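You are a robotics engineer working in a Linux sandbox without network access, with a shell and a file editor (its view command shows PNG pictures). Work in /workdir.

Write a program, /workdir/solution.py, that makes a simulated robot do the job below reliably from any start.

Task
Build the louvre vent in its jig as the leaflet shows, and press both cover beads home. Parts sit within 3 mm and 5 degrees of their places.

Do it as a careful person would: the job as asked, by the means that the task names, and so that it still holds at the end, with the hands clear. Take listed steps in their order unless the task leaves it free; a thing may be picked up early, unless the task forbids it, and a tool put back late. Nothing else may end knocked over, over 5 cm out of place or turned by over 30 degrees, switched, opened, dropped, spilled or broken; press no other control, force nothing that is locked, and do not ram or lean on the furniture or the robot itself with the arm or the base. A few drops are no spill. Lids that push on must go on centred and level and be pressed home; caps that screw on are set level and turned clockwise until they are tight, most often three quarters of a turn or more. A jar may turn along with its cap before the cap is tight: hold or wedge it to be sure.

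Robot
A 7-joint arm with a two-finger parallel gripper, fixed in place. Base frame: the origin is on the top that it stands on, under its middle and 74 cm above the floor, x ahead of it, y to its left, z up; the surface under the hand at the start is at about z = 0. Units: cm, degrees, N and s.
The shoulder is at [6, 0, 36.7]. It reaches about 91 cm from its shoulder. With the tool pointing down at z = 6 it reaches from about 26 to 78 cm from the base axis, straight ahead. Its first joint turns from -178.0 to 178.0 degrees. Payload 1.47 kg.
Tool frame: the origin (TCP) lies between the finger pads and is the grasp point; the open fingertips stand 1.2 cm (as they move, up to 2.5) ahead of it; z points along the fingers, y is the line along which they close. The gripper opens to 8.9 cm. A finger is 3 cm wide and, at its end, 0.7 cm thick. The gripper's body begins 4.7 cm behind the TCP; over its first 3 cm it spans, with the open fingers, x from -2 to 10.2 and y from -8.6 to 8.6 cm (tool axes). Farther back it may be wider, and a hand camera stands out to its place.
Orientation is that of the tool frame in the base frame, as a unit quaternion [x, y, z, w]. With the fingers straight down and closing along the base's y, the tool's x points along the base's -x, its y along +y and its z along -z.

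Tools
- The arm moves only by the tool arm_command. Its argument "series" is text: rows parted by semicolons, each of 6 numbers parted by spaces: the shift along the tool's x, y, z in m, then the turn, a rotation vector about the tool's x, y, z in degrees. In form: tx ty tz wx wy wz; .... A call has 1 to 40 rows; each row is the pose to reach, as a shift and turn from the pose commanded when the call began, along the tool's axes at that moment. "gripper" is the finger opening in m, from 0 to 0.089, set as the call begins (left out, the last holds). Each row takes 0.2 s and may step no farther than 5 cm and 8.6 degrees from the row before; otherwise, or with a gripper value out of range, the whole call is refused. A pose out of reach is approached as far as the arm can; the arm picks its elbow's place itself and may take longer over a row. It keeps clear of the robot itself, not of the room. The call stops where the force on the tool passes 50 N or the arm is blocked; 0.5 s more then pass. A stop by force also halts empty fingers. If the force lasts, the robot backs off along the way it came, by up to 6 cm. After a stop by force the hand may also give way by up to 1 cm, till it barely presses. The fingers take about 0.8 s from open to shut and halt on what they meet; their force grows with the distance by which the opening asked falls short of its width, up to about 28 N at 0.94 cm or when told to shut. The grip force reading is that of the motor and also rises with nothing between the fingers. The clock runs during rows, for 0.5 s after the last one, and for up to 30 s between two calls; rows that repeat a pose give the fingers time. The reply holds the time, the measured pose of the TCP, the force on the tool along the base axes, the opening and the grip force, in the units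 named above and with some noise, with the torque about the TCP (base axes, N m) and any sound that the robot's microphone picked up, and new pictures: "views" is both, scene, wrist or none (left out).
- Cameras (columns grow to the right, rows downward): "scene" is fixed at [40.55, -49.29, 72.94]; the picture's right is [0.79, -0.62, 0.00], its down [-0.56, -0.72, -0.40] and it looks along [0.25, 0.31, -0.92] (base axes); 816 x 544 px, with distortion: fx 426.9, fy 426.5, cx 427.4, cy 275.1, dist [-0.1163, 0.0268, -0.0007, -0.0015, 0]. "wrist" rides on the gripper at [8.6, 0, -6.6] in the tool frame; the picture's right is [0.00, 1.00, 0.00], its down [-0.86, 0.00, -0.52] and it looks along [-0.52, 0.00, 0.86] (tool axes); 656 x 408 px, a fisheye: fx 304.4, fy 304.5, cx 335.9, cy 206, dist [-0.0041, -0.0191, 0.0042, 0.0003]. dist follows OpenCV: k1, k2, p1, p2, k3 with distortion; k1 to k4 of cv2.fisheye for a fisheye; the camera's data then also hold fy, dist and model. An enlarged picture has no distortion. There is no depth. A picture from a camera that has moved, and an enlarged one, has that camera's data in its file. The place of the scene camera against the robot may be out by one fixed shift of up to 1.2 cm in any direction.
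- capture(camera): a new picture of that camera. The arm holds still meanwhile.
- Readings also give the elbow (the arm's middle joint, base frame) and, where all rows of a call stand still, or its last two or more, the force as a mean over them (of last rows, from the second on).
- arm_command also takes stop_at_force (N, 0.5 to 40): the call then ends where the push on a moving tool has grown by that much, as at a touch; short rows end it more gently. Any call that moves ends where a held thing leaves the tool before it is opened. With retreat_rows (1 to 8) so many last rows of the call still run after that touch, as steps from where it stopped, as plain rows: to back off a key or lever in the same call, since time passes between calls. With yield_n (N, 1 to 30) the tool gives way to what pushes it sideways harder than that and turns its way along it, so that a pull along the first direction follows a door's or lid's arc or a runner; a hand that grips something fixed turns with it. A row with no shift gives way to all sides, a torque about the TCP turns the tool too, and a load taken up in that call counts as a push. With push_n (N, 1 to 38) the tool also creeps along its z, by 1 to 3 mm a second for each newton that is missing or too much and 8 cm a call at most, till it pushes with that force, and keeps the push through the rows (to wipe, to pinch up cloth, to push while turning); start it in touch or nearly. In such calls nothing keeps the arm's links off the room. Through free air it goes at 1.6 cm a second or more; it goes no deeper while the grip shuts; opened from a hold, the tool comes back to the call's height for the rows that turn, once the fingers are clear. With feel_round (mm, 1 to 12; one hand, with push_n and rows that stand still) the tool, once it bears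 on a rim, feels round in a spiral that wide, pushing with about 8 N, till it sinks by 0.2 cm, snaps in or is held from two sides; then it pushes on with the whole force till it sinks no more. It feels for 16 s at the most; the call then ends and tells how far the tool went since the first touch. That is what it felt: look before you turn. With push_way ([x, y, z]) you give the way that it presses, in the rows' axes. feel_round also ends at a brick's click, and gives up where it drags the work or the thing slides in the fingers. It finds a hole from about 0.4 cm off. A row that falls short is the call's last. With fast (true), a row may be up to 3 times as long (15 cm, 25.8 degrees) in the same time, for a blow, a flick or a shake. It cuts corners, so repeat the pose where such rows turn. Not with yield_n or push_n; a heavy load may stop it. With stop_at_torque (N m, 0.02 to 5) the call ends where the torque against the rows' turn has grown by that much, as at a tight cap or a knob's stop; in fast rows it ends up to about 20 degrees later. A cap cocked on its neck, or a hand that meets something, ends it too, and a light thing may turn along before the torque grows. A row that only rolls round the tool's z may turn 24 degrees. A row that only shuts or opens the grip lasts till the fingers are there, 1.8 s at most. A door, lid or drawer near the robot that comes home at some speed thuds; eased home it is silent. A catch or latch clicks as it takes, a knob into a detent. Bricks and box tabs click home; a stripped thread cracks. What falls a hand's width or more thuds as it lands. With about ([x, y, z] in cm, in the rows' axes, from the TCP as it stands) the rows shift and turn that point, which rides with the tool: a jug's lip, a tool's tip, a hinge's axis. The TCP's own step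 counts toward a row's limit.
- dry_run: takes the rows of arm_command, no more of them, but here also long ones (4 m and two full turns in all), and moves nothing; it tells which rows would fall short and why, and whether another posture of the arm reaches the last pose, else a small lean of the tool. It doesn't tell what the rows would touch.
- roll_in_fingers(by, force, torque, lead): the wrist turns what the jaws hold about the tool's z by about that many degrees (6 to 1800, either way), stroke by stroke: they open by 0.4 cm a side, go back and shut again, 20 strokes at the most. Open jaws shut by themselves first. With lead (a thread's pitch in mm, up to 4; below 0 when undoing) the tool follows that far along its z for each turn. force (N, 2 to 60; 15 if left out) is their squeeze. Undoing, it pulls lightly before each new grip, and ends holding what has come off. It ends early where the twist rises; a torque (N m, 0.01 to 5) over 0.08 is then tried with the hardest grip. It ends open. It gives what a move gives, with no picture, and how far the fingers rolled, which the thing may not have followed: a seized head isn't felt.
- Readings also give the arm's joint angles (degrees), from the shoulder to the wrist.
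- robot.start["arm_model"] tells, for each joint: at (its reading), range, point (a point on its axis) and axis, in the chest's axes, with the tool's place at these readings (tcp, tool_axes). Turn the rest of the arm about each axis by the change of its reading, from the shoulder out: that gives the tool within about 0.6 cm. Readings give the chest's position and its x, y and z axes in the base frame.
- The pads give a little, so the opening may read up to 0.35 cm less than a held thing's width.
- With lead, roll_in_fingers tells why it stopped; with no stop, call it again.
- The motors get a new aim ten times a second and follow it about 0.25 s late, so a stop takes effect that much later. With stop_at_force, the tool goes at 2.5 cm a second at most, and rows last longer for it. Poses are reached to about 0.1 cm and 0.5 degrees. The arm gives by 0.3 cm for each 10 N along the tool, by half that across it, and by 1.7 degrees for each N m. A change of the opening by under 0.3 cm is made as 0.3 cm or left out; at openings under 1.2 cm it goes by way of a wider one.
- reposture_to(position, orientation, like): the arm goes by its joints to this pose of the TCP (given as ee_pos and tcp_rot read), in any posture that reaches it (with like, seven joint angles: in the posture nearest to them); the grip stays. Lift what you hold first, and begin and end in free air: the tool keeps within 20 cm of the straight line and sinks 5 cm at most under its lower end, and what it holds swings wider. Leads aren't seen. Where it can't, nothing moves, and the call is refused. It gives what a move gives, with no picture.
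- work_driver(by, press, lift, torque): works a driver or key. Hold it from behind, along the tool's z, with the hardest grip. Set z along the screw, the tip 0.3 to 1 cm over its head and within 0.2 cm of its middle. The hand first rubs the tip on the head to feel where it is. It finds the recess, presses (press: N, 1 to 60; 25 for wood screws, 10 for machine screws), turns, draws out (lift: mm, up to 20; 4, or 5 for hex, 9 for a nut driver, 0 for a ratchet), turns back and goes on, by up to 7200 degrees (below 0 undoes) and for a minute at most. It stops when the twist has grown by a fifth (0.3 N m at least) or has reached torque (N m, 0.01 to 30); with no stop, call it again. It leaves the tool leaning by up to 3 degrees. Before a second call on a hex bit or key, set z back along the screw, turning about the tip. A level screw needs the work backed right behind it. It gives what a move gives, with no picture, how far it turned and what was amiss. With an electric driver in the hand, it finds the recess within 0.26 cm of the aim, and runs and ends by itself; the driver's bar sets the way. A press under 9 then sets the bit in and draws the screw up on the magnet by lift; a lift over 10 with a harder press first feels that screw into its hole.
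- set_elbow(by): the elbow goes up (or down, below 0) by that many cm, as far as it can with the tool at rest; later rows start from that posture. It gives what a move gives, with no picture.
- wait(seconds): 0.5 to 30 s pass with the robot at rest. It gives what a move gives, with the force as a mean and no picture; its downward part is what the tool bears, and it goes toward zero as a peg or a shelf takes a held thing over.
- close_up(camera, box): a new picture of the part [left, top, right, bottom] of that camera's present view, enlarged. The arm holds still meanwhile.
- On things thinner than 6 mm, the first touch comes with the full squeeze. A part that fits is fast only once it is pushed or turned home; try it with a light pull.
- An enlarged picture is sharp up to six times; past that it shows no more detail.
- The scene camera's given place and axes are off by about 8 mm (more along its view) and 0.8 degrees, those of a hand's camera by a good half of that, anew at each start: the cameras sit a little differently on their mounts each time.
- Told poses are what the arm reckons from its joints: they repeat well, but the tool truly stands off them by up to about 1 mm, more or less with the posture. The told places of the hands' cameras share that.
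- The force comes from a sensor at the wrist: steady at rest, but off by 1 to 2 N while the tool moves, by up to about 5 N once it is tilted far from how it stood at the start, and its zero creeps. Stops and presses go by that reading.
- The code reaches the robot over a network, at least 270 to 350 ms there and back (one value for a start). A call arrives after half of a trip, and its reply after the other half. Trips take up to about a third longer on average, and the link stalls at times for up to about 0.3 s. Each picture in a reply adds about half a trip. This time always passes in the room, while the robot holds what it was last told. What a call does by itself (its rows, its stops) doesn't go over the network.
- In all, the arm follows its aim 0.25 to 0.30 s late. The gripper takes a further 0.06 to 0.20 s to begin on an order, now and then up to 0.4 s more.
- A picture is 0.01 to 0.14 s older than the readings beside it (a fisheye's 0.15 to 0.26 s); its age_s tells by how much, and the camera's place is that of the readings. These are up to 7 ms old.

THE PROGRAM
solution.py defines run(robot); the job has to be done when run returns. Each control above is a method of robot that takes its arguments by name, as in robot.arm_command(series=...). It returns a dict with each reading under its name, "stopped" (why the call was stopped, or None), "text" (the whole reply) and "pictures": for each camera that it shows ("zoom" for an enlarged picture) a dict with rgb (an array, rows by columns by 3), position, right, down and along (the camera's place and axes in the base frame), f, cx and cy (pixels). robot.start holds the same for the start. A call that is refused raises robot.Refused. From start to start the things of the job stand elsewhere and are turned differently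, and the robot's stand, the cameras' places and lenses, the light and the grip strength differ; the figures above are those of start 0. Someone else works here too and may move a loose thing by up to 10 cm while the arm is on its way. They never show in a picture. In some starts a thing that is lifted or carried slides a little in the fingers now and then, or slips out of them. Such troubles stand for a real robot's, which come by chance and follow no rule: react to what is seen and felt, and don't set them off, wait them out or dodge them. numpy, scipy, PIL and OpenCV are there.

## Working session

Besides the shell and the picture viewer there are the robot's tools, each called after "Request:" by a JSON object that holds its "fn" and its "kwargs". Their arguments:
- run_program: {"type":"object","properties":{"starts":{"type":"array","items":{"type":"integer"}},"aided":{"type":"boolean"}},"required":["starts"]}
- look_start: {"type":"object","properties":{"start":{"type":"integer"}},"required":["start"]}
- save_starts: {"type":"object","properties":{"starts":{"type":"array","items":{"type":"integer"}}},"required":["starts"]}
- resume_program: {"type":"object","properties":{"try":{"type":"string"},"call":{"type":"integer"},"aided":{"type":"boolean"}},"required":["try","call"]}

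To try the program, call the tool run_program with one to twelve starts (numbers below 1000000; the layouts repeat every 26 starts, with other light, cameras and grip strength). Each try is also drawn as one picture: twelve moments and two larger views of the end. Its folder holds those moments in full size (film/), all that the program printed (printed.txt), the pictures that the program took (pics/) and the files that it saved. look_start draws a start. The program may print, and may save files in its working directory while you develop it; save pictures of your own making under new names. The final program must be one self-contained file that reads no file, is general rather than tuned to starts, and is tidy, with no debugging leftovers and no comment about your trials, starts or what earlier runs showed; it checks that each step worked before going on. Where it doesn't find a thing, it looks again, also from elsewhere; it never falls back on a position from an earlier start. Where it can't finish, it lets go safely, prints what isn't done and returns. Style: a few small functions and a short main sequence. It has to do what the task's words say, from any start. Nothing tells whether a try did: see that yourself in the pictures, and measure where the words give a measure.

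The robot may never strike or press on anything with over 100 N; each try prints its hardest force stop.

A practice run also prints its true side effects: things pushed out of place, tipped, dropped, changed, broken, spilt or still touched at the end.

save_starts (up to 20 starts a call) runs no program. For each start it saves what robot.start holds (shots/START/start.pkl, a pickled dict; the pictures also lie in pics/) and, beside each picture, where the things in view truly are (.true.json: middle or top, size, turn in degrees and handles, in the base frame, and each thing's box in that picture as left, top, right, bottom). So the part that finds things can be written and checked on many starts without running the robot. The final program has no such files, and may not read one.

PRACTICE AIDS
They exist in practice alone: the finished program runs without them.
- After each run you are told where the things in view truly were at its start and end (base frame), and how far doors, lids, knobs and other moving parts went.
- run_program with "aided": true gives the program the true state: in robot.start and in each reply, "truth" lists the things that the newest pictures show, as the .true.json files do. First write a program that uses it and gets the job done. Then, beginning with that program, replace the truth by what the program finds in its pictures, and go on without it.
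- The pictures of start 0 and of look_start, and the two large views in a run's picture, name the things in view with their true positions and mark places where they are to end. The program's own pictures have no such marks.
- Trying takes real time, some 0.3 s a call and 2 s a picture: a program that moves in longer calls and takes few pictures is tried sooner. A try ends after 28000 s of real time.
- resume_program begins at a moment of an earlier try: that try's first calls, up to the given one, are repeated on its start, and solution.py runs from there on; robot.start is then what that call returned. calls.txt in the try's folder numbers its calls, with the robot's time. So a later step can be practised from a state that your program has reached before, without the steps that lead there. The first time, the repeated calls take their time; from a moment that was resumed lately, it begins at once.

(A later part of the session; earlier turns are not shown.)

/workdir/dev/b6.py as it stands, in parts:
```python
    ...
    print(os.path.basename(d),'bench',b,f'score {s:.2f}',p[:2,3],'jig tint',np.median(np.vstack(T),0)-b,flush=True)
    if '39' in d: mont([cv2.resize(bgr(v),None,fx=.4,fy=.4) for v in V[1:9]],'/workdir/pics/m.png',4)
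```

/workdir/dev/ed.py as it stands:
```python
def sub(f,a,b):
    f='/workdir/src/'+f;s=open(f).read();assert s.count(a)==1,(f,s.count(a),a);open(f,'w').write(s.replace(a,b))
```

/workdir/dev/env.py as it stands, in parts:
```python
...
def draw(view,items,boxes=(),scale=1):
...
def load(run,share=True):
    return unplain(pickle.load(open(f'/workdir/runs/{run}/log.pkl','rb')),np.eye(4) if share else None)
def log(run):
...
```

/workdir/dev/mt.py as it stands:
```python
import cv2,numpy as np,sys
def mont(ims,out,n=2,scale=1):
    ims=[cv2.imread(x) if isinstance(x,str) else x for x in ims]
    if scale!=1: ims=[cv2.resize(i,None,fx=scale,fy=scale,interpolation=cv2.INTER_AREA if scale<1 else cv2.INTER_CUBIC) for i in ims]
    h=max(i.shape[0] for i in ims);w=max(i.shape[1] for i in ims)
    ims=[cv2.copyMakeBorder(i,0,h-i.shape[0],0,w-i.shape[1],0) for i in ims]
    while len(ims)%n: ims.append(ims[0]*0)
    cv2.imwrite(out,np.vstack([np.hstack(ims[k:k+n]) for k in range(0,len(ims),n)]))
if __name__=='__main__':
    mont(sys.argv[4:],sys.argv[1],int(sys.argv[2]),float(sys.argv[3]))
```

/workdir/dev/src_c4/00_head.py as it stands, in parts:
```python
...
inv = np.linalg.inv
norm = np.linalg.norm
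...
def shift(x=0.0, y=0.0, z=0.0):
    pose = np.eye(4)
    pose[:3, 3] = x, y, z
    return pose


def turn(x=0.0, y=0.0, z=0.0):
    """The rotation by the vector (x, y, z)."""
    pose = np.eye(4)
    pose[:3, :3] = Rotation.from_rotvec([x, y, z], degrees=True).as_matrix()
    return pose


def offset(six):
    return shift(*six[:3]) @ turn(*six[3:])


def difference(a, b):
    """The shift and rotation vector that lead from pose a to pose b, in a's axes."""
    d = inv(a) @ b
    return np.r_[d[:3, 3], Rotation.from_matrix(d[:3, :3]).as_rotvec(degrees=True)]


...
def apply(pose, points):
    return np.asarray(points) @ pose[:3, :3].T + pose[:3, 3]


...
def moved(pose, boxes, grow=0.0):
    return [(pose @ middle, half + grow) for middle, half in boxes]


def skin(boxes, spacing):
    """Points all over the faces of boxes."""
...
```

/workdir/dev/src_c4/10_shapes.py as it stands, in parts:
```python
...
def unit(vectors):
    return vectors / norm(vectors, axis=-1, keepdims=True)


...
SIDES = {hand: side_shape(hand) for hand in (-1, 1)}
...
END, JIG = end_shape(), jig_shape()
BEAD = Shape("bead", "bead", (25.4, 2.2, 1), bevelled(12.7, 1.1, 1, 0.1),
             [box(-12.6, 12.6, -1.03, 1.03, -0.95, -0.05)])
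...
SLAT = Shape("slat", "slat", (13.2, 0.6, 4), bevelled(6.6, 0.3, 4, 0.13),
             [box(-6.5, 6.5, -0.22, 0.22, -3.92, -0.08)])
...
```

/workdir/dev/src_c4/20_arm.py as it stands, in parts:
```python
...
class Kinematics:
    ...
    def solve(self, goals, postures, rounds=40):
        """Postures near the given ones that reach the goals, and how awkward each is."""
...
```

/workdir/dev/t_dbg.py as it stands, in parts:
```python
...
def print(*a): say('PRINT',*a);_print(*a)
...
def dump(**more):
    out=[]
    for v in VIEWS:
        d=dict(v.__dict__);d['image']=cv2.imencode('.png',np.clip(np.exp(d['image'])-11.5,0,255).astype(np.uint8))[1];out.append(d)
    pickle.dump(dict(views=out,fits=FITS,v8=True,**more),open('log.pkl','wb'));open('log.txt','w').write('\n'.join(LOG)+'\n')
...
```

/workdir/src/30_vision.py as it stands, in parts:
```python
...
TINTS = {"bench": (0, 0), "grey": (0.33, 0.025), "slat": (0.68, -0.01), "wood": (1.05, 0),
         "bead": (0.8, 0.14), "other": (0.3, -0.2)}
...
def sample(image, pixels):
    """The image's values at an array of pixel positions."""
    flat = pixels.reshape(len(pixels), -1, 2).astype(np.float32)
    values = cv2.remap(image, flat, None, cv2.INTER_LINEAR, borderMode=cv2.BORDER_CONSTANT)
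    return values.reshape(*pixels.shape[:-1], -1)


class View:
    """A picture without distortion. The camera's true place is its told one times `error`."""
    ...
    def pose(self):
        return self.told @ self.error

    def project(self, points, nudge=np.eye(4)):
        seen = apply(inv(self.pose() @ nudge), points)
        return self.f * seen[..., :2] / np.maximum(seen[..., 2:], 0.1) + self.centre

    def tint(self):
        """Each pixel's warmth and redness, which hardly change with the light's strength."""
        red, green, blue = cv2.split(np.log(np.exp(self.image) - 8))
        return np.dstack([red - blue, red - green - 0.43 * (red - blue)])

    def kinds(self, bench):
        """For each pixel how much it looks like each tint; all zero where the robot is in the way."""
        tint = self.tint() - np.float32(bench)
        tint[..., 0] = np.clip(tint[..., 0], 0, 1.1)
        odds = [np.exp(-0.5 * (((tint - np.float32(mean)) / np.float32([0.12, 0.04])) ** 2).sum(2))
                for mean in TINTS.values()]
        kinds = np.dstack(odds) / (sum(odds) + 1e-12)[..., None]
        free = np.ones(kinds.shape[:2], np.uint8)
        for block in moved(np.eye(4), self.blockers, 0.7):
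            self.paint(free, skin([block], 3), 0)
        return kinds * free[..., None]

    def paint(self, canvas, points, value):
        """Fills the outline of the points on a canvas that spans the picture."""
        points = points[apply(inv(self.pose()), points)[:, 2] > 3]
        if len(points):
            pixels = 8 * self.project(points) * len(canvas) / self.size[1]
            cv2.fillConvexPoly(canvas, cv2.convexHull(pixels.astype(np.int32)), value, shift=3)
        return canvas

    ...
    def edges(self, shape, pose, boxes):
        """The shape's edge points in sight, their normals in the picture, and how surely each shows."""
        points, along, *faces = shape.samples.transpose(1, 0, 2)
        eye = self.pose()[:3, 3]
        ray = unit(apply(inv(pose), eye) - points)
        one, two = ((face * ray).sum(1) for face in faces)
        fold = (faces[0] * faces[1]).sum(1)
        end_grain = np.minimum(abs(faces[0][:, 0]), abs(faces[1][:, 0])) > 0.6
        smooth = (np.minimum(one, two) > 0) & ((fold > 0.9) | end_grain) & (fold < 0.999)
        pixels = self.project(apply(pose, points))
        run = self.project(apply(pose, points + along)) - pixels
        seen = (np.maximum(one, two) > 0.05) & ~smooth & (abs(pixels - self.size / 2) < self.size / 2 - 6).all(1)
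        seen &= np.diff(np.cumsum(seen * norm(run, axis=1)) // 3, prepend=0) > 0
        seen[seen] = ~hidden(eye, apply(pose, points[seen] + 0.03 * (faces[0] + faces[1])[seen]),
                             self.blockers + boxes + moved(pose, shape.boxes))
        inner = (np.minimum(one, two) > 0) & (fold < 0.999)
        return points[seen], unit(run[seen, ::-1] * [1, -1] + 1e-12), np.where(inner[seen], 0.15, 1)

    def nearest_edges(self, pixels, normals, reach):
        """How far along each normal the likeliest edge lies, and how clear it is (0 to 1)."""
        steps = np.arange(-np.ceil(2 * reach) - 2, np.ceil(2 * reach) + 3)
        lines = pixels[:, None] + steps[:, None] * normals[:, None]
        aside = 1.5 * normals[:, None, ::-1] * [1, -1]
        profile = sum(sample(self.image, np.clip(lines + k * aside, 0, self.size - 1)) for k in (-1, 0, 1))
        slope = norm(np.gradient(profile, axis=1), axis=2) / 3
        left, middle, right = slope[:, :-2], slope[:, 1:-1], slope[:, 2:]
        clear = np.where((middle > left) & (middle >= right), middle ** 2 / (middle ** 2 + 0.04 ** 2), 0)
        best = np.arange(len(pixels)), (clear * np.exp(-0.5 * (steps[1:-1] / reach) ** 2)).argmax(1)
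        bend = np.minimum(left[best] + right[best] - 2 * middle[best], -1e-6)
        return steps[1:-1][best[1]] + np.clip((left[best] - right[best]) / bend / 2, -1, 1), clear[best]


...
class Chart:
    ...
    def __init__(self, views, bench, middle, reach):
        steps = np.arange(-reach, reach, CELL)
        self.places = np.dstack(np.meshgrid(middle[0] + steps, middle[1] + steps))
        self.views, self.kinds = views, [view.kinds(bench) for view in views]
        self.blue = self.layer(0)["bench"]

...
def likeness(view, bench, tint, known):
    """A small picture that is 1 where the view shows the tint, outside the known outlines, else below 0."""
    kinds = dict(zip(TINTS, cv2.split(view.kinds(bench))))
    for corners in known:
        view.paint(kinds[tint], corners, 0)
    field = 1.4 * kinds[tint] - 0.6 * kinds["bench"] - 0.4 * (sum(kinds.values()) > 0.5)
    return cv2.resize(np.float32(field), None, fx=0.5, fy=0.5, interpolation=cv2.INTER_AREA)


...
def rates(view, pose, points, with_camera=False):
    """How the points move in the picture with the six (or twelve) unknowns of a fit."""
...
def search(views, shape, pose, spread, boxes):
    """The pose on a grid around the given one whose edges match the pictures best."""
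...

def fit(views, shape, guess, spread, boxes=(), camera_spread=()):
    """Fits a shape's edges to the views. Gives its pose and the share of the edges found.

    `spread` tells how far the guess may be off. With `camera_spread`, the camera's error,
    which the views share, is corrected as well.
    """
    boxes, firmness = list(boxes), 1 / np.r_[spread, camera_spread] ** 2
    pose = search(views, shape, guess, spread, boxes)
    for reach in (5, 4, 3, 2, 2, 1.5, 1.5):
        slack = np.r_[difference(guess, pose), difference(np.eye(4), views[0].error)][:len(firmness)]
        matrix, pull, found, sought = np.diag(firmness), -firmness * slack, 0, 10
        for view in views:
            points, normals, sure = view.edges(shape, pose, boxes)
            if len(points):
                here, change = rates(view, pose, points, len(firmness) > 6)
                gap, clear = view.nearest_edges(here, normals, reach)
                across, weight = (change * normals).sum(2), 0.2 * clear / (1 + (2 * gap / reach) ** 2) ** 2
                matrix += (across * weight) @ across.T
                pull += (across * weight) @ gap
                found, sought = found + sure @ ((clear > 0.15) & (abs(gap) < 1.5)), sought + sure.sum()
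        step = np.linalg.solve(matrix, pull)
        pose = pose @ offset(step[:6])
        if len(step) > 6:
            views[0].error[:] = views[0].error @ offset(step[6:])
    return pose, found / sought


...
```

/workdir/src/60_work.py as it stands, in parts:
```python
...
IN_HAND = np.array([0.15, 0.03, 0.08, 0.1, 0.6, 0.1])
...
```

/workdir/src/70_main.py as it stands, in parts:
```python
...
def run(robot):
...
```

```bash
cd /workdir/dev && cat > held.py <<'P'
from env import *
S=pickle.load(open('/workdir/dev/held.pkl','rb'))
def case(i):
    s=S[i];V=[]
    for d in s['V']:
        v=View.__new__(View);v.__dict__.update(d);v.image=np.log(cv2.imdecode(d['image'],cv2.IMREAD_UNCHANGED).astype(np.float32)+12);V.append(v)
    return V,{'side':SIDES.get(s['hand']),'end':END,'bead':BEAD,'slat':SLAT}[s['shape']],s['guess']
def slid(v,guess,pose):
    pad=shift(*apply(inv(guess)@v.tcp,[0,0,1.9]));return difference(guess@pad,pose@pad)
P
cat > h2.py <<'P'
from held import *
import env
out={}
todo=[i for i,s in enumerate(S) if s['share']<(.7 if s['shape']=='slat' else .8)][int(sys.argv[1])::2]
for i in todo:
    V,sh,g=case(i);pad=shift(*apply(inv(g)@V[0].tcp,[0,0,1.9]));R=[]
    for x,z,p in product((-.5,0,.5),(0,-.45,-.9),(-6,-4,-2,0,2,4,6)):
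        R.append(fit(V,sh,g@pad@shift(x,0,z)@turn(y=p)@inv(pad),IN_HAND))
    R.sort(key=lambda r:-r[1]);b=fit(V,sh,R[0][0],IN_HAND);out[i]=b
    print(i,S[i]['run'][-2:],sh.name,f"{S[i]['share']:.2f} -> {b[1]:.2f}",slid(V[0],g,b[0]),'hits',sum(norm(difference(b[0],r[0])[[0,2]])<.1 for r in R),flush=True)
pickle.dump(out,open(f'held_best{sys.argv[1]}.pkl','wb'))
P
(python3 h2.py 0 > /tmp/a.txt 2>&1 & python3 h2.py 1 > /tmp/b.txt 2>&1; wait); cat /tmp/a.txt /tmp/b.txt | sort -n
```

```text
1 t5 side 0.79 -> 0.83 [-0.05 -0.03 -0.1   0.01 -0.08 -0.14] hits 4
11 t5 slat 0.63 -> 0.75 [ 0.52 -0.02 -0.01 -0.   -4.07  0.02] hits 3
17 t5 bead 0.78 -> 0.80 [-0.17 -0.   -0.23  0.    0.72 -0.02] hits 1
35 t6 bead 0.68 -> 0.84 [-0.06 -0.03 -0.06  0.   -3.63 -0.03] hits 3
36 t6 bead 0.50 -> 0.67 [ 0.55 -0.02  0.11  0.   -4.62 -0.03] hits 1
38 26 side 0.65 -> 0.58 [-0.17 -0.01 -0.04  0.01  0.77 -0.01] hits 4
51 35 side 0.54 -> 0.54 [ 0.02 -0.01 -0.03 -0.   -0.45 -0.  ] hits 2
68 42 side 0.79 -> 0.80 [-0.07  0.02 -0.02 -0.01  0.07 -0.01] hits 5
82 47 side 0.56 -> 0.68 [ 0.21  0.   -0.43 -0.    1.93 -0.03] hits 3
83 47 side 0.44 -> 0.97 [-0.02  0.12 -0.05  0.01  0.08 -0.24] hits 2
84 47 side 0.55 -> 0.95 [-0.23  0.08 -0.34 -0.    0.33 -0.19] hits 1
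85 47 side 0.72 -> 0.73 [ 0.56 -0.02  0.09 -0.   -1.2   0.04] hits 2
86 47 side 0.71 -> 0.69 [ 0.26 -0.01 -0.01 -0.   -0.13 -0.07] hits 5
87 47 side 0.69 -> 0.71 [ 0.08 -0.01 -0.01  0.   -0.33  0.04] hits 2
88 47 side 0.75 -> 0.79 [-0.02 -0.01 -0.03 -0.   -0.66  0.07] hits 4
89 47 side 0.76 -> 0.78 [ 0.13  0.    0.03 -0.    1.5  -0.08] hits 2
90 47 side 0.74 -> 0.92 [-0.36 -0.06 -0.17 -0.    0.51 -0.15] hits 3
91 47 end 0.42 -> 0.61 [ 0.37  0.07 -0.42 -0.01 -2.33 -0.  ] hits 2
92 47 end 0.60 -> 0.66 [ 0.19  0.03 -0.79  0.   -4.88  0.04] hits 2
93 47 end 0.65 -> 0.66 [ 0.19  0.02 -0.13 -0.02 -0.42 -0.05] hits 5
94 47 end 0.66 -> 0.93 [ 0.25  0.04 -0.26 -0.   -1.39 -0.34] hits 2
95 47 end 0.63 -> 0.92 [ 0.24  0.06 -0.24 -0.   -1.37 -0.17] hits 0
96 47 end 0.68 -> 0.92 [ 0.21  0.03 -0.21  0.   -1.11 -0.28] hits 4
97 47 end 0.36 -> 0.62 [-0.33 -0.08 -0.41  0.01  1.95  0.04] hits 0
98 47 end 0.62 -> 0.67 [-0.26 -0.03 -0.28  0.04  0.04 -0.2 ] hits 4
99 47 end 0.65 -> 0.92 [-0.23 -0.05 -0.23 -0.04  1.33 -0.28] hits 2
100 47 end 0.66 -> 0.92 [-0.22 -0.03 -0.23 -0.03  1.47 -0.31] hits 3
102 47 slat 0.54 -> 0.84 [-0.44 -0.06 -0.92  0.    6.    0.04] hits 2
103 47 slat 0.53 -> 0.78 [ 0.37  0.09 -0.01  0.    6.06 -0.14] hits 1
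104 47 slat 0.67 -> 0.79 [-0.04  0.09  0.    0.01  1.97 -0.13] hits 3
105 47 slat 0.46 -> 0.80 [ 0.17  0.1  -0.44  0.    5.88 -0.12] hits 2
108 47 slat 0.32 -> 0.84 [-0.03 -0.08 -0.44 -0.02 -6.01 -0.13] hits 2
109 47 slat 0.63 -> 0.81 [ 0.49 -0.06 -0.44 -0.01 -6.01 -0.1 ] hits 2
114 47 slat 0.69 -> 0.76 [-0.5  -0.02 -0.42  0.01  5.9  -0.01] hits 1
118 47 slat 0.38 -> 0.77 [ 0.63  0.06 -0.89  0.   -6.06 -0.04] hits 3
120 47 bead 0.60 -> 0.74 [-0.16 -0.   -0.91  0.    3.17  0.02] hits 3
121 47 bead 0.67 -> 0.89 [ 0.12  0.09 -0.33  0.01 -0.87 -0.16] hits 1
122 47 bead 0.67 -> 0.87 [ 0.01  0.05 -0.3   0.   -1.15 -0.07] hits 4
123 47 bead 0.67 -> 0.81 [ 0.02  0.04 -0.3   0.   -1.19 -0.09] hits 1
124 47 bead 0.67 -> 0.86 [-0.    0.04 -0.25  0.   -1.05 -0.09] hits 3
125 47 bead 0.68 -> 0.88 [ 0.    0.05 -0.28  0.   -0.88 -0.1 ] hits 3
126 47 bead 0.64 -> 0.88 [-0.07  0.04 -0.3   0.   -1.08 -0.11] hits 3
127 47 bead 0.67 -> 0.84 [-0.47  0.01 -0.5  -0.   -1.99 -0.05] hits 3
```

```bash
cd /workdir/dev && python3 - <<'P'
from held import *
ims=[]
for i in (102,105,106,108,118,119):
    V,sh,g=case(i);im=bgr(V[0])[110:560,250:410];im=cv2.resize(im,None,fx=1.5,fy=1.5,interpolation=cv2.INTER_CUBIC);cv2.putText(im,str(i),(5,20),0,.7,(0,255,255),2);ims.append(im)
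mont(ims,'/workdir/pics/m.png',6)
P
grep -E "sight|==|pick c" /workdir/runs/018_start47/log.txt | sed -n '/== end/,$p' | cut -c1-75 | head -56
```

```text
== end call 193 t=385.5
 pick c206 t413.5 grasp [ 1.   -0.   -0.07  0.   -0.   -0.  ] to [59.18 -9.
 sight c214 t423.8 slid [-0.22  0.04  0.37 -0.04  2.4   0.17] seat [ 0.11  
 sight c222 t434.8 slid [-0.21  0.05  0.31 -0.04  3.6   0.12] seat [ 0.06  
 sight c230 t449.1 slid [-0.07  0.06  0.21 -0.05  3.36  0.04] seat [ 0.12  
 sight c238 t461.1 slid [-0.05  0.06  0.18 -0.07  3.33  0.  ] seat [ 0.12  
 sight c246 t473.8 slid [-0.03  0.08  0.16 -0.16  3.25  0.07] seat [ 0.09  
 sight c254 t486.0 slid [ 0.12  0.11 -0.05 -0.18  2.14 -0.22] seat [ 0.12  
== end call 263 t=508.0
 pick c276 t536.5 grasp [ 1.   -0.   -0.07  0.    0.    0.  ] to [43.36  6.
 sight c284 t546.7 slid [ 0.27 -0.04  0.41  0.09 -2.94  0.19] seat [ 0.03 -
 sight c292 t558.6 slid [ 0.08 -0.05  0.2   0.24 -3.35 -0.  ] seat [-0.01 -
 sight c300 t570.6 slid [ 0.07 -0.06  0.2   0.25 -3.35 -0.04] seat [-0.01 -
 sight c308 t582.9 slid [-0.08 -0.08 -0.01  0.29 -1.93 -0.33] seat [-0.05 -
 sight c316 t595.2 slid [-0.08 -0.11 -0.02  0.27 -1.86 -0.29] seat [-0.06 -
== slat call 325 t=616.1
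 pick c332 t646.5 grasp [ 0.37 -0.   -1.4   0.   15.   -0.  ] to [58.97 -9.
 sight c339 t660.5 slid [ 0.   -0.03  0.02  0.   -0.3   0.59] seat [-0.07 -
== slat call 348 t=680.3
 pick c355 t705.8 grasp [ 1.   -0.   -1.35  0.   -0.   -0.  ] to [55.51 -6.
 sight c362 t716.1 slid [ 0.04  0.08 -0.   -0.04  0.16 -0.31] seat [-0.02  
== slat call 371 t=738.1
 pick c378 t756.4 grasp [ 3.  -0.  -0.9  0.  -0.  -0. ] to [53.32 -3.89  4.
 sight c385 t766.6 slid [ 0.02  0.07 -0.    0.    0.45 -0.26] seat [-0.    
== slat call 394 t=787.8
 pick c402 t810.9 grasp [ 1.  -0.  -0.9  0.  -0.  -0. ] to [51.13 -1.7   4.
 sight c409 t821.1 slid [-0.14  0.09  0.08 -0.01  0.12 -0.18] seat [ 0.    
 sight c416 t832.7 slid [-0.07  0.1   0.05 -0.01  0.03 -0.21] seat [ 0.02  
== slat call 425 t=855.3
 pick c433 t879.3 grasp [ 3.  -0.  -0.9  0.  -0.  -0. ] to [48.94  0.5   4.
 sight c440 t890.0 slid [-0.09  0.07  0.01  0.04  1.08 -0.22] seat [-0.02  
== slat call 449 t=912.3
 pick c457 t934.9 grasp [  3.63  -0.    -1.4    0.   -15.     0.  ] to [46.
 sight c464 t947.5 slid [-0.62 -0.02  0.22 -0.02 -1.45 -0.07] seat [-0.07 -
 sight c471 t958.6 slid [-0.28 -0.05  0.05 -0.02 -5.39 -0.42] seat [-0.07 -
 sight c479 t975.9 slid [-0.27 -0.06  0.06 -0.02 -5.49 -0.42] seat [-0.07 -
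 sight c486 t986.3 slid [ 0.2  -0.04 -0.17  0.04 -4.48 -0.45] seat [-0.08 -
 sight c493 t997.6 slid [ 0.24 -0.04 -0.17  0.05 -4.53 -0.44] seat [-0.08 -
 sight c500 t1008.9 slid [ 0.21 -0.05 -0.17  0.06 -4.63 -0.44] seat [-0.09 
 sight c508 t1026.5 slid [-0.57 -0.06  0.1   0.32 -2.94 -0.27] seat [-0.08 
 sight c516 t1042.2 slid [-0.57 -0.06  0.1   0.31 -2.98 -0.28] seat [-0.09 
 sight c523 t1053.8 slid [-0.59 -0.07  0.11  0.31 -2.98 -0.3 ] seat [-0.08 
 sight c530 t1065.4 slid [-0.42 -0.07  0.01  0.29 -2.01 -0.32] seat [-0.09 
 pick c556 t1132.1 grasp [  5.13  -0.    -0.95   0.   -15.     0.  ] to [ 3
 pick c577 t1185.7 grasp [ 1.  -0.  -0.9  0.  -0.  -0. ] to [46.75  2.69  4
 sight c584 t1197.2 slid [-0.02  0.09  0.03  0.01  0.39 -0.18] seat [ 0.   
 sight c591 t1208.8 slid [ 0.03  0.09  0.05  0.01  0.42 -0.24] seat [-0.01 
== bead call 621 t=1271.5
 pick c634 t1301.2 grasp [ 4.65 -0.   -1.36  0.    0.    0.  ] to [46.23 -6
 sight c642 t1314.6 slid [-0.15 -0.09 -0.03  0.01  0.2  -0.25] seat [-0.   
== bead call 663 t=1356.3
 pick c676 t1389.3 grasp [ 4.65 -0.   -1.36  0.   -0.   -0.  ] to [56.31  3
 sight c683 t1400.8 slid [-0.04  0.04 -0.02  0.    0.01 -0.04] seat [ 0.04 
 sight c691 t1414.2 slid [-0.04  0.06 -0.02  0.   -0.15  0.01] seat [ 0.06 
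 sight c699 t1427.4 slid [-0.04  0.06 -0.01  0.   -0.39  0.04] seat [ 0.08 
 sight c707 t1441.0 slid [-0.03  0.06  0.01  0.   -0.49  0.07] seat [ 0.05 
```

View /workdir/pics/m.png

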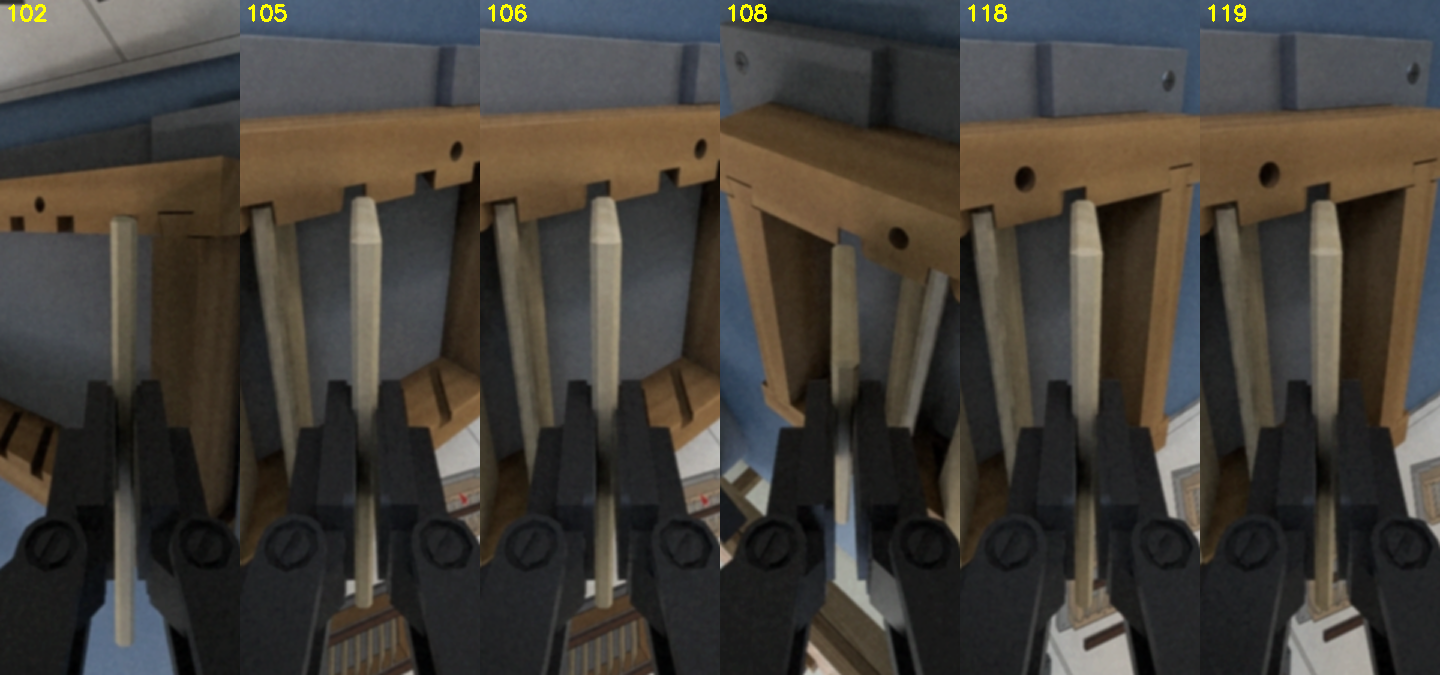

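```bash
cd /workdir/dev && python3 - <<'P'
from ed import sub
f='30_vision.py'
sub(f,'''        """For each pixel how much it looks like each tint; all zero where the robot is in the way."""
''','''        """For each pixel how much it looks like each tint."""
''')
sub(f,'''        kinds = np.dstack(odds) / (sum(odds) + 1e-12)[..., None]
        free = np.ones(kinds.shape[:2], np.uint8)
        for block in moved(np.eye(4), self.blockers, 0.7):
            self.paint(free, skin([block], 3), 0)
        return kinds * free[..., None]
''','''        return np.dstack(odds) / (sum(odds) + 1e-12)[..., None]

    def free(self):
        """A mask that is 0 where the robot or the leaflet is in the way."""
        mask = np.ones(self.image.shape[:2], np.uint8)
        for block in moved(np.eye(4), self.blockers, 0.7):
            self.paint(mask, skin([block], 3), 0)
        return mask[..., None]
''')
sub(f,'[view.kinds(bench) for view in views]','[view.kinds(bench) * view.free() for view in views]')
sub(f,'cv2.split(view.kinds(bench))','cv2.split(view.kinds(bench) * view.free())')
sub(f,'''        inner = (np.minimum(one, two) > 0) & (fold < 0.999)
        return points[seen], unit(run[seen, ::-1] * [1, -1] + 1e-12), np.where(inner[seen], 0.15, 1)

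    def nearest_edges(self, pixels, normals, reach):
        """How far along each normal the likeliest edge lies, and how clear it is (0 to 1)."""
''','''        inner = (np.minimum(one, two) > 0) & (fold < 0.999)
        normals = unit(run[:, ::-1] * [1, -1] + 1e-12)
        outward = self.project(apply(pose, points + 0.05 * (faces[0] + faces[1]))) - pixels
        normals[(normals * outward).sum(1) < 0] *= -1
        return points[seen], normals[seen], np.where(inner[seen], 0.15, 1)

    def nearest_edges(self, pixels, normals, reach, patch=None):
        """How far along each normal the likeliest edge lies, and how clear it is (0 to 1).

        With a `patch`, a picture of where some tint is, only the way out of that counts as an edge.
        """
''')
sub(f,'''        profile = sum(sample(self.image, np.clip(lines + k * aside, 0, self.size - 1)) for k in (-1, 0, 1))
        slope = norm(np.gradient(profile, axis=1), axis=2) / 3
''','''        image = self.image if patch is None else patch
        profile = sum(sample(image, np.clip(lines + k * aside, 0, self.size - 1)) for k in (-1, 0, 1))
        slope = np.gradient(profile, axis=1) / 3
        slope = norm(slope if patch is None else np.minimum(slope, 0), axis=2)
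''')
s=open('/workdir/src/30_vision.py').read()
i=s.index('def fit(views');
s=s[:i]+'''def adjust(views, shape, guess, pose, spread, boxes, reaches, patches=None):
    """Draws the shape's edges from a pose onto those that lie within the reaches (pixels) of them."""
    firmness = 1 / np.array(spread) ** 2
    for reach in reaches:
        slack = np.r_[difference(guess, pose), difference(np.eye(4), views[0].error)][:len(firmness)]
        matrix, pull, found, sought = np.diag(firmness), -firmness * slack, 0, 10
        for view, patch in zip(views, patches or [None] * len(views)):
            points, normals, sure = view.edges(shape, pose, list(boxes))
            if len(points):
                here, change = rates(view, pose, points, len(firmness) > 6)
                gap, clear = view.nearest_edges(here, normals, reach, patch)
                across, weight = (change * normals).sum(2), 0.2 * clear / (1 + (2 * gap / reach) ** 2) ** 2
                if patches:
                    weight *= (sure == 1) * (3 / reach) ** 2
                matrix += (across * weight) @ across.T
                pull += (across * weight) @ gap
                found, sought = found + sure @ ((clear > 0.15) & (abs(gap) < 1.5)), sought + sure.sum()
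        step = np.linalg.solve(matrix, pull)
        pose = pose @ offset(step[:6])
        if len(step) > 6:
            views[0].error[:] = views[0].error @ offset(step[6:])
    return pose, found / sought


def fit(views, shape, guess, spread, boxes=(), camera_spread=()):
    """Fits a shape's edges to the views. Gives its pose and the share of the edges found.

    `spread` tells how far the guess may be off. With `camera_spread`, the camera's error,
    which the views share, is corrected as well.
    """
    pose = search(views, shape, guess, spread, list(boxes))
    return adjust(views, shape, guess, pose, [*spread, *camera_spread], boxes, (5, 4, 3, 2, 2, 1.5, 1.5))


def refit(views, shape, guess, spread, bench, boxes=()):
    """Like `fit`, for a part that may have slid farther: its tint leads the way to its outline."""
    patches = [cv2.GaussianBlur(view.kinds(bench)[..., list(TINTS).index(shape.tint)], (0, 0), 1.5) for view in views]
    pose = adjust(views, shape, guess, guess, spread, boxes, (40, 30, 20, 14, 10, 7, 5), patches)[0]
    return adjust(views, shape, guess, pose, spread, boxes, (4, 3, 2, 2, 1.5, 1.5))
'''
open('/workdir/src/30_vision.py','w').write(s)
P
cat > h3.py <<'P'
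from held import *
SP=np.array([.4,.08,.4,.2,3,.25]);out={}
for i in range(int(sys.argv[1]),len(S),2):
    V,sh,g=case(i);p,s=refit(V,sh,g,SP,S[i]['bench']);out[i]=(p,s);d=slid(V[0],g,p)
    if s<.75 or abs(d[4])>.7 or abs(d[[0,2]]).max()>.2: print(i,S[i]['run'][-2:],sh.name,f"{S[i]['share']:.2f} -> {s:.2f}",d,flush=True)
pickle.dump(out,open(f'held_new{sys.argv[1]}.pkl','wb'))
P
time (python3 h3.py 0 > /tmp/a.txt 2>&1 & python3 h3.py 1 > /tmp/b.txt 2>&1; wait); cat /tmp/a.txt /tmp/b.txt | sort -n
```

```text
4 t5 slat 0.74 -> 0.76 [-0.14 -0.01  0.08 -0.01  0.88 -0.01]
8 t5 slat 0.71 -> 0.76 [-0.14 -0.01  0.05  0.01  0.85 -0.07]
11 t5 slat 0.63 -> 0.68 [ 0.04 -0.01 -0.16 -0.   -1.23  0.07]
12 t5 slat 0.74 -> 0.71 [-0.04  0.01 -0.04  0.   -0.65  0.04]
14 t5 slat 0.74 -> 0.77 [-0.19 -0.    0.39 -0.01  0.09 -0.05]
17 t5 bead 0.78 -> 0.81 [ 0.2  -0.04  0.2   0.   -0.34 -0.15]
27 t6 slat 0.80 -> 0.83 [-0.08  0.02 -0.11 -0.01  0.87 -0.05]
30 t6 slat 0.81 -> 0.85 [ 0.06 -0.01 -0.14  0.02 -1.14  0.03]
31 t6 slat 0.79 -> 0.83 [ 0.01 -0.01 -0.11  0.02 -1.17  0.02]
32 t6 slat 0.79 -> 0.83 [ 0.    0.   -0.13  0.02 -0.73  0.05]
34 t6 slat 0.86 -> 0.87 [ 0.08 -0.04 -0.14  0.02 -1.52  0.05]
35 t6 bead 0.68 -> 0.85 [-0.05 -0.03 -0.03  0.   -3.48  0.  ]
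36 t6 bead 0.50 -> 0.62 [ 0.02 -0.13  0.09  0.01 -1.63 -0.21]
42 26 slat 0.80 -> 0.81 [-0.01  0.02 -0.06 -0.02  0.82 -0.04]
46 26 slat 0.89 -> 0.88 [ 0.01  0.01  0.14  0.03 -0.94  0.11]
47 26 bead 0.83 -> 0.83 [ 0.07 -0.03  0.21 -0.   -0.26 -0.04]
61 40 slat 0.80 -> 0.77 [-0.12  0.03 -0.24  0.02 -0.59 -0.01]
62 40 slat 0.80 -> 0.78 [-0.05 -0.01 -0.25  0.01 -1.12 -0.1 ]
63 40 slat 0.79 -> 0.81 [ 0.01 -0.01 -0.29  0.01 -0.79 -0.02]
64 40 slat 0.78 -> 0.81 [-0.04 -0.02 -0.27  0.01 -0.85 -0.04]
65 40 slat 0.79 -> 0.80 [-0.07  0.03 -0.22  0.02 -0.85 -0.01]
66 40 slat 0.76 -> 0.79 [-0.14  0.01 -0.28  0.02 -1.08  0.04]
84 47 side 0.55 -> 0.97 [-0.22  0.07 -0.34  0.01  0.21 -0.28]
86 47 side 0.71 -> 0.89 [ 0.04 -0.07 -0.22 -0.01  0.63 -0.31]
89 47 side 0.76 -> 0.88 [-0.01 -0.05 -0.14 -0.    2.37 -0.36]
90 47 side 0.74 -> 0.82 [ 0.02 -0.05 -0.12 -0.01  0.94 -0.3 ]
92 47 end 0.60 -> 0.92 [ 0.37  0.07 -0.41 -0.06 -0.78 -0.43]
93 47 end 0.65 -> 0.91 [ 0.42  0.04 -0.35 -0.09 -1.72 -0.41]
94 47 end 0.66 -> 0.93 [ 0.27  0.04 -0.26 -0.05 -1.29 -0.37]
95 47 end 0.63 -> 0.92 [ 0.25  0.05 -0.23 -0.04 -1.22 -0.19]
96 47 end 0.68 -> 0.92 [ 0.22  0.03 -0.21 -0.01 -0.98 -0.28]
98 47 end 0.62 -> 0.91 [-0.41 -0.05 -0.43 -0.01  0.95 -0.43]
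99 47 end 0.65 -> 0.92 [-0.23 -0.05 -0.23 -0.07  1.33 -0.28]
100 47 end 0.66 -> 0.92 [-0.22 -0.04 -0.23 -0.05  1.47 -0.31]
103 47 slat 0.53 -> 0.83 [ 0.07  0.09  0.06 -0.02  0.78 -0.28]
106 47 slat 0.91 -> 0.90 [ 0.09  0.01 -0.13 -0.   -0.76 -0.07]
107 47 slat 0.75 -> 0.82 [-0.12  0.08  0.05  0.02  1.41 -0.19]
108 47 slat 0.32 -> 0.83 [ 0.24 -0.08 -0.05 -0.01 -0.24 -0.2 ]
109 47 slat 0.63 -> 0.73 [ 0.32 -0.06  0.14  0.01 -1.18 -0.11]
112 47 slat 0.81 -> 0.83 [ 0.06  0.01  0.03  0.04 -1.12  0.05]
114 47 slat 0.69 -> 0.69 [-0.22  0.01  0.14  0.01 -0.35  0.07]
116 47 slat 0.82 -> 0.85 [ 0.1  -0.02 -0.2  -0.01  1.04 -0.03]
117 47 slat 0.77 -> 0.82 [ 0.12 -0.   -0.18 -0.01  1.07 -0.02]
119 47 slat 0.89 -> 0.90 [-0.01 -0.01  0.13  0.   -1.12 -0.14]
120 47 bead 0.60 -> 0.83 [-0.15 -0.11  0.12  0.    0.91 -0.27]
127 47 bead 0.67 -> 0.78 [-0.07  0.03 -0.27  0.   -0.96 -0.21]
131 49 end 0.95 -> 0.71 [-0.02 -0.07  0.14 -0.03  0.61  0.62]
135 49 slat 0.78 -> 0.85 [ 0.04  0.02 -0.07  0.01 -0.76  0.07]
real	0m12.954s
user	0m24.543s
sys	0m0.951s
```

```bash
cd /workdir/dev && python3 - <<'P'
from held import *
N={**pickle.load(open('held_new0.pkl','rb')),**pickle.load(open('held_new1.pkl','rb'))}
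ims=[]
for i in (121,120,36,131):
    V,sh,g=case(i);print(i,N[i][1],slid(V[0],g,N[i][0]));im=draw(V[0],[(sh,N[i][0])])[0:600,230:430]
    k=V[0].kinds(S[i]['bench'])[...,list(TINTS).index(sh.tint)];ims+=[im,cv2.cvtColor((k*255).astype(np.uint8)[0:600,260:400],cv2.COLOR_GRAY2BGR)]
cv2.imwrite('/workdir/pics/m.png',np.hstack(ims))
P
```

```text
121 0.8674958540630181 [ 0.09  0.11 -0.06  0.    0.02 -0.31]
120 0.8267871815940838 [-0.15 -0.11  0.12  0.    0.91 -0.27]
36 0.6230131306150657 [ 0.02 -0.13  0.09  0.01 -1.63 -0.21]
131 0.7147159479808349 [-0.02 -0.07  0.14 -0.03  0.61  0.62]
```

View /workdir/pics/m.png

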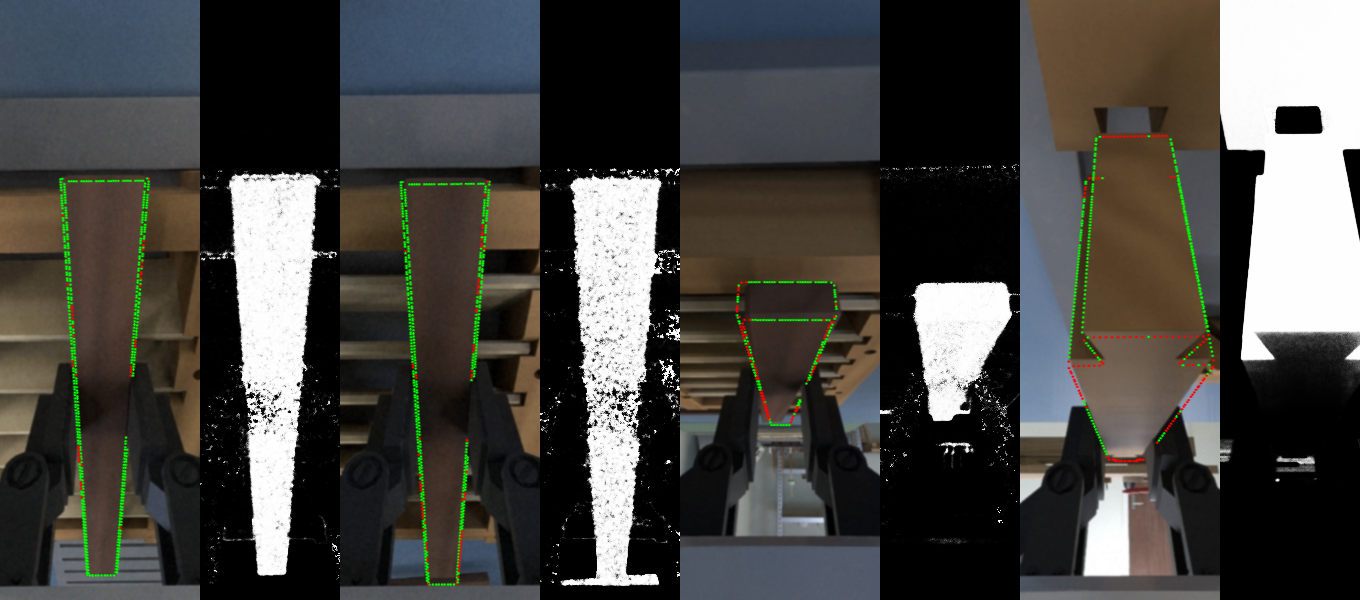

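```bash
cd /workdir
sed -n '150,200p' runs/018_start51/calls.txt | cut -c1-170 | awk '{printf "%s | ", $0} END{print ""}'; ls runs/018_start51/film; python3 -c "
import cv2;im=cv2.imread('runs/018_start51/film.png');print(im.shape)"
```

```text
150 309.2 s reposture_to | 151 310.5 s wait | 152 311.8 s wait | 153 314.9 s arm_command | 154 316.4 s arm_command | 155 318.2 s arm_command | 156 320.1 s arm_command | 157 322.4 s reposture_to | 158 323.8 s wait | 159 324.1 s close_up | 160 325.9 s reposture_to | 161 327.3 s wait | 162 327.6 s close_up | 163 333.8 s reposture_to | 164 335.1 s wait | 165 335.4 s close_up | 166 338.0 s reposture_to | 167 339.3 s wait | 168 339.6 s close_up | 169 341.3 s reposture_to | 170 342.6 s wait | 171 343.0 s close_up | 172 345.6 s reposture_to | 173 346.9 s wait | 174 347.2 s close_up | 175 349.0 s reposture_to | 176 350.3 s wait | 177 350.6 s close_up | 178 352.4 s reposture_to | 179 353.7 s wait | 180 354.0 s close_up | 181 355.8 s reposture_to | 182 357.1 s wait | 183 357.4 s close_up | 184 359.9 s reposture_to | 185 361.2 s wait | 186 361.6 s close_up | 187 363.3 s reposture_to | 188 364.6 s wait | 189 364.9 s close_up | 190 378.4 s reposture_to | 191 381.6 s reposture_to | 192 382.9 s wait | 193 383.2 s close_up | 194 388.1 s reposture_to | 195 389.4 s wait | 196 389.7 s close_up | 197 399.3 s wait | 198 400.6 s arm_command | 199 402.1 s reposture_to | 200 403.4 s wait | 
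00_0s.png
01_17s.png
02_62s.png
03_82s.png
04_120s.png
05_156s.png
06_189s.png
07_236s.png
08_277s.png
09_326s.png
10_418s.png
11_472s.png
(1000, 1280, 3)
```

```bash
cd /workdir/dev && ls ../runs/018_start51/pics | grep png | sed -n '28,42p' | tr '\n' ' '; python3 - <<'P'
import cv2,glob
from mt import mont
fs=sorted(glob.glob('/workdir/runs/018_start51/pics/*.png'))
import re
n=[int(re.search(r'(\d+)_',f.split('/')[-1]).group(1)) for f in fs];print(len(fs),n[-24:])
ims=[cv2.resize(cv2.imread(f),(400,400)) for f in fs[-22:-19]]
mont(ims,'/workdir/pics/m.png',3)
P
```

```text
134_zoom.png 139_zoom.png 150_zoom.png 151_zoom.png 160_zoom.png 165_zoom.png 168_zoom.png 173_zoom.png 188_zoom.png 192_zoom.png 195_zoom.png 198_zoom.png 201_zoom.png 205_zoom.png 208_zoom.png 56 [165, 168, 173, 188, 192, 195, 198, 201, 205, 208, 211, 214, 217, 221, 225, 229, 234, 237, 243, 246, 252, 255, 260, 263]
```

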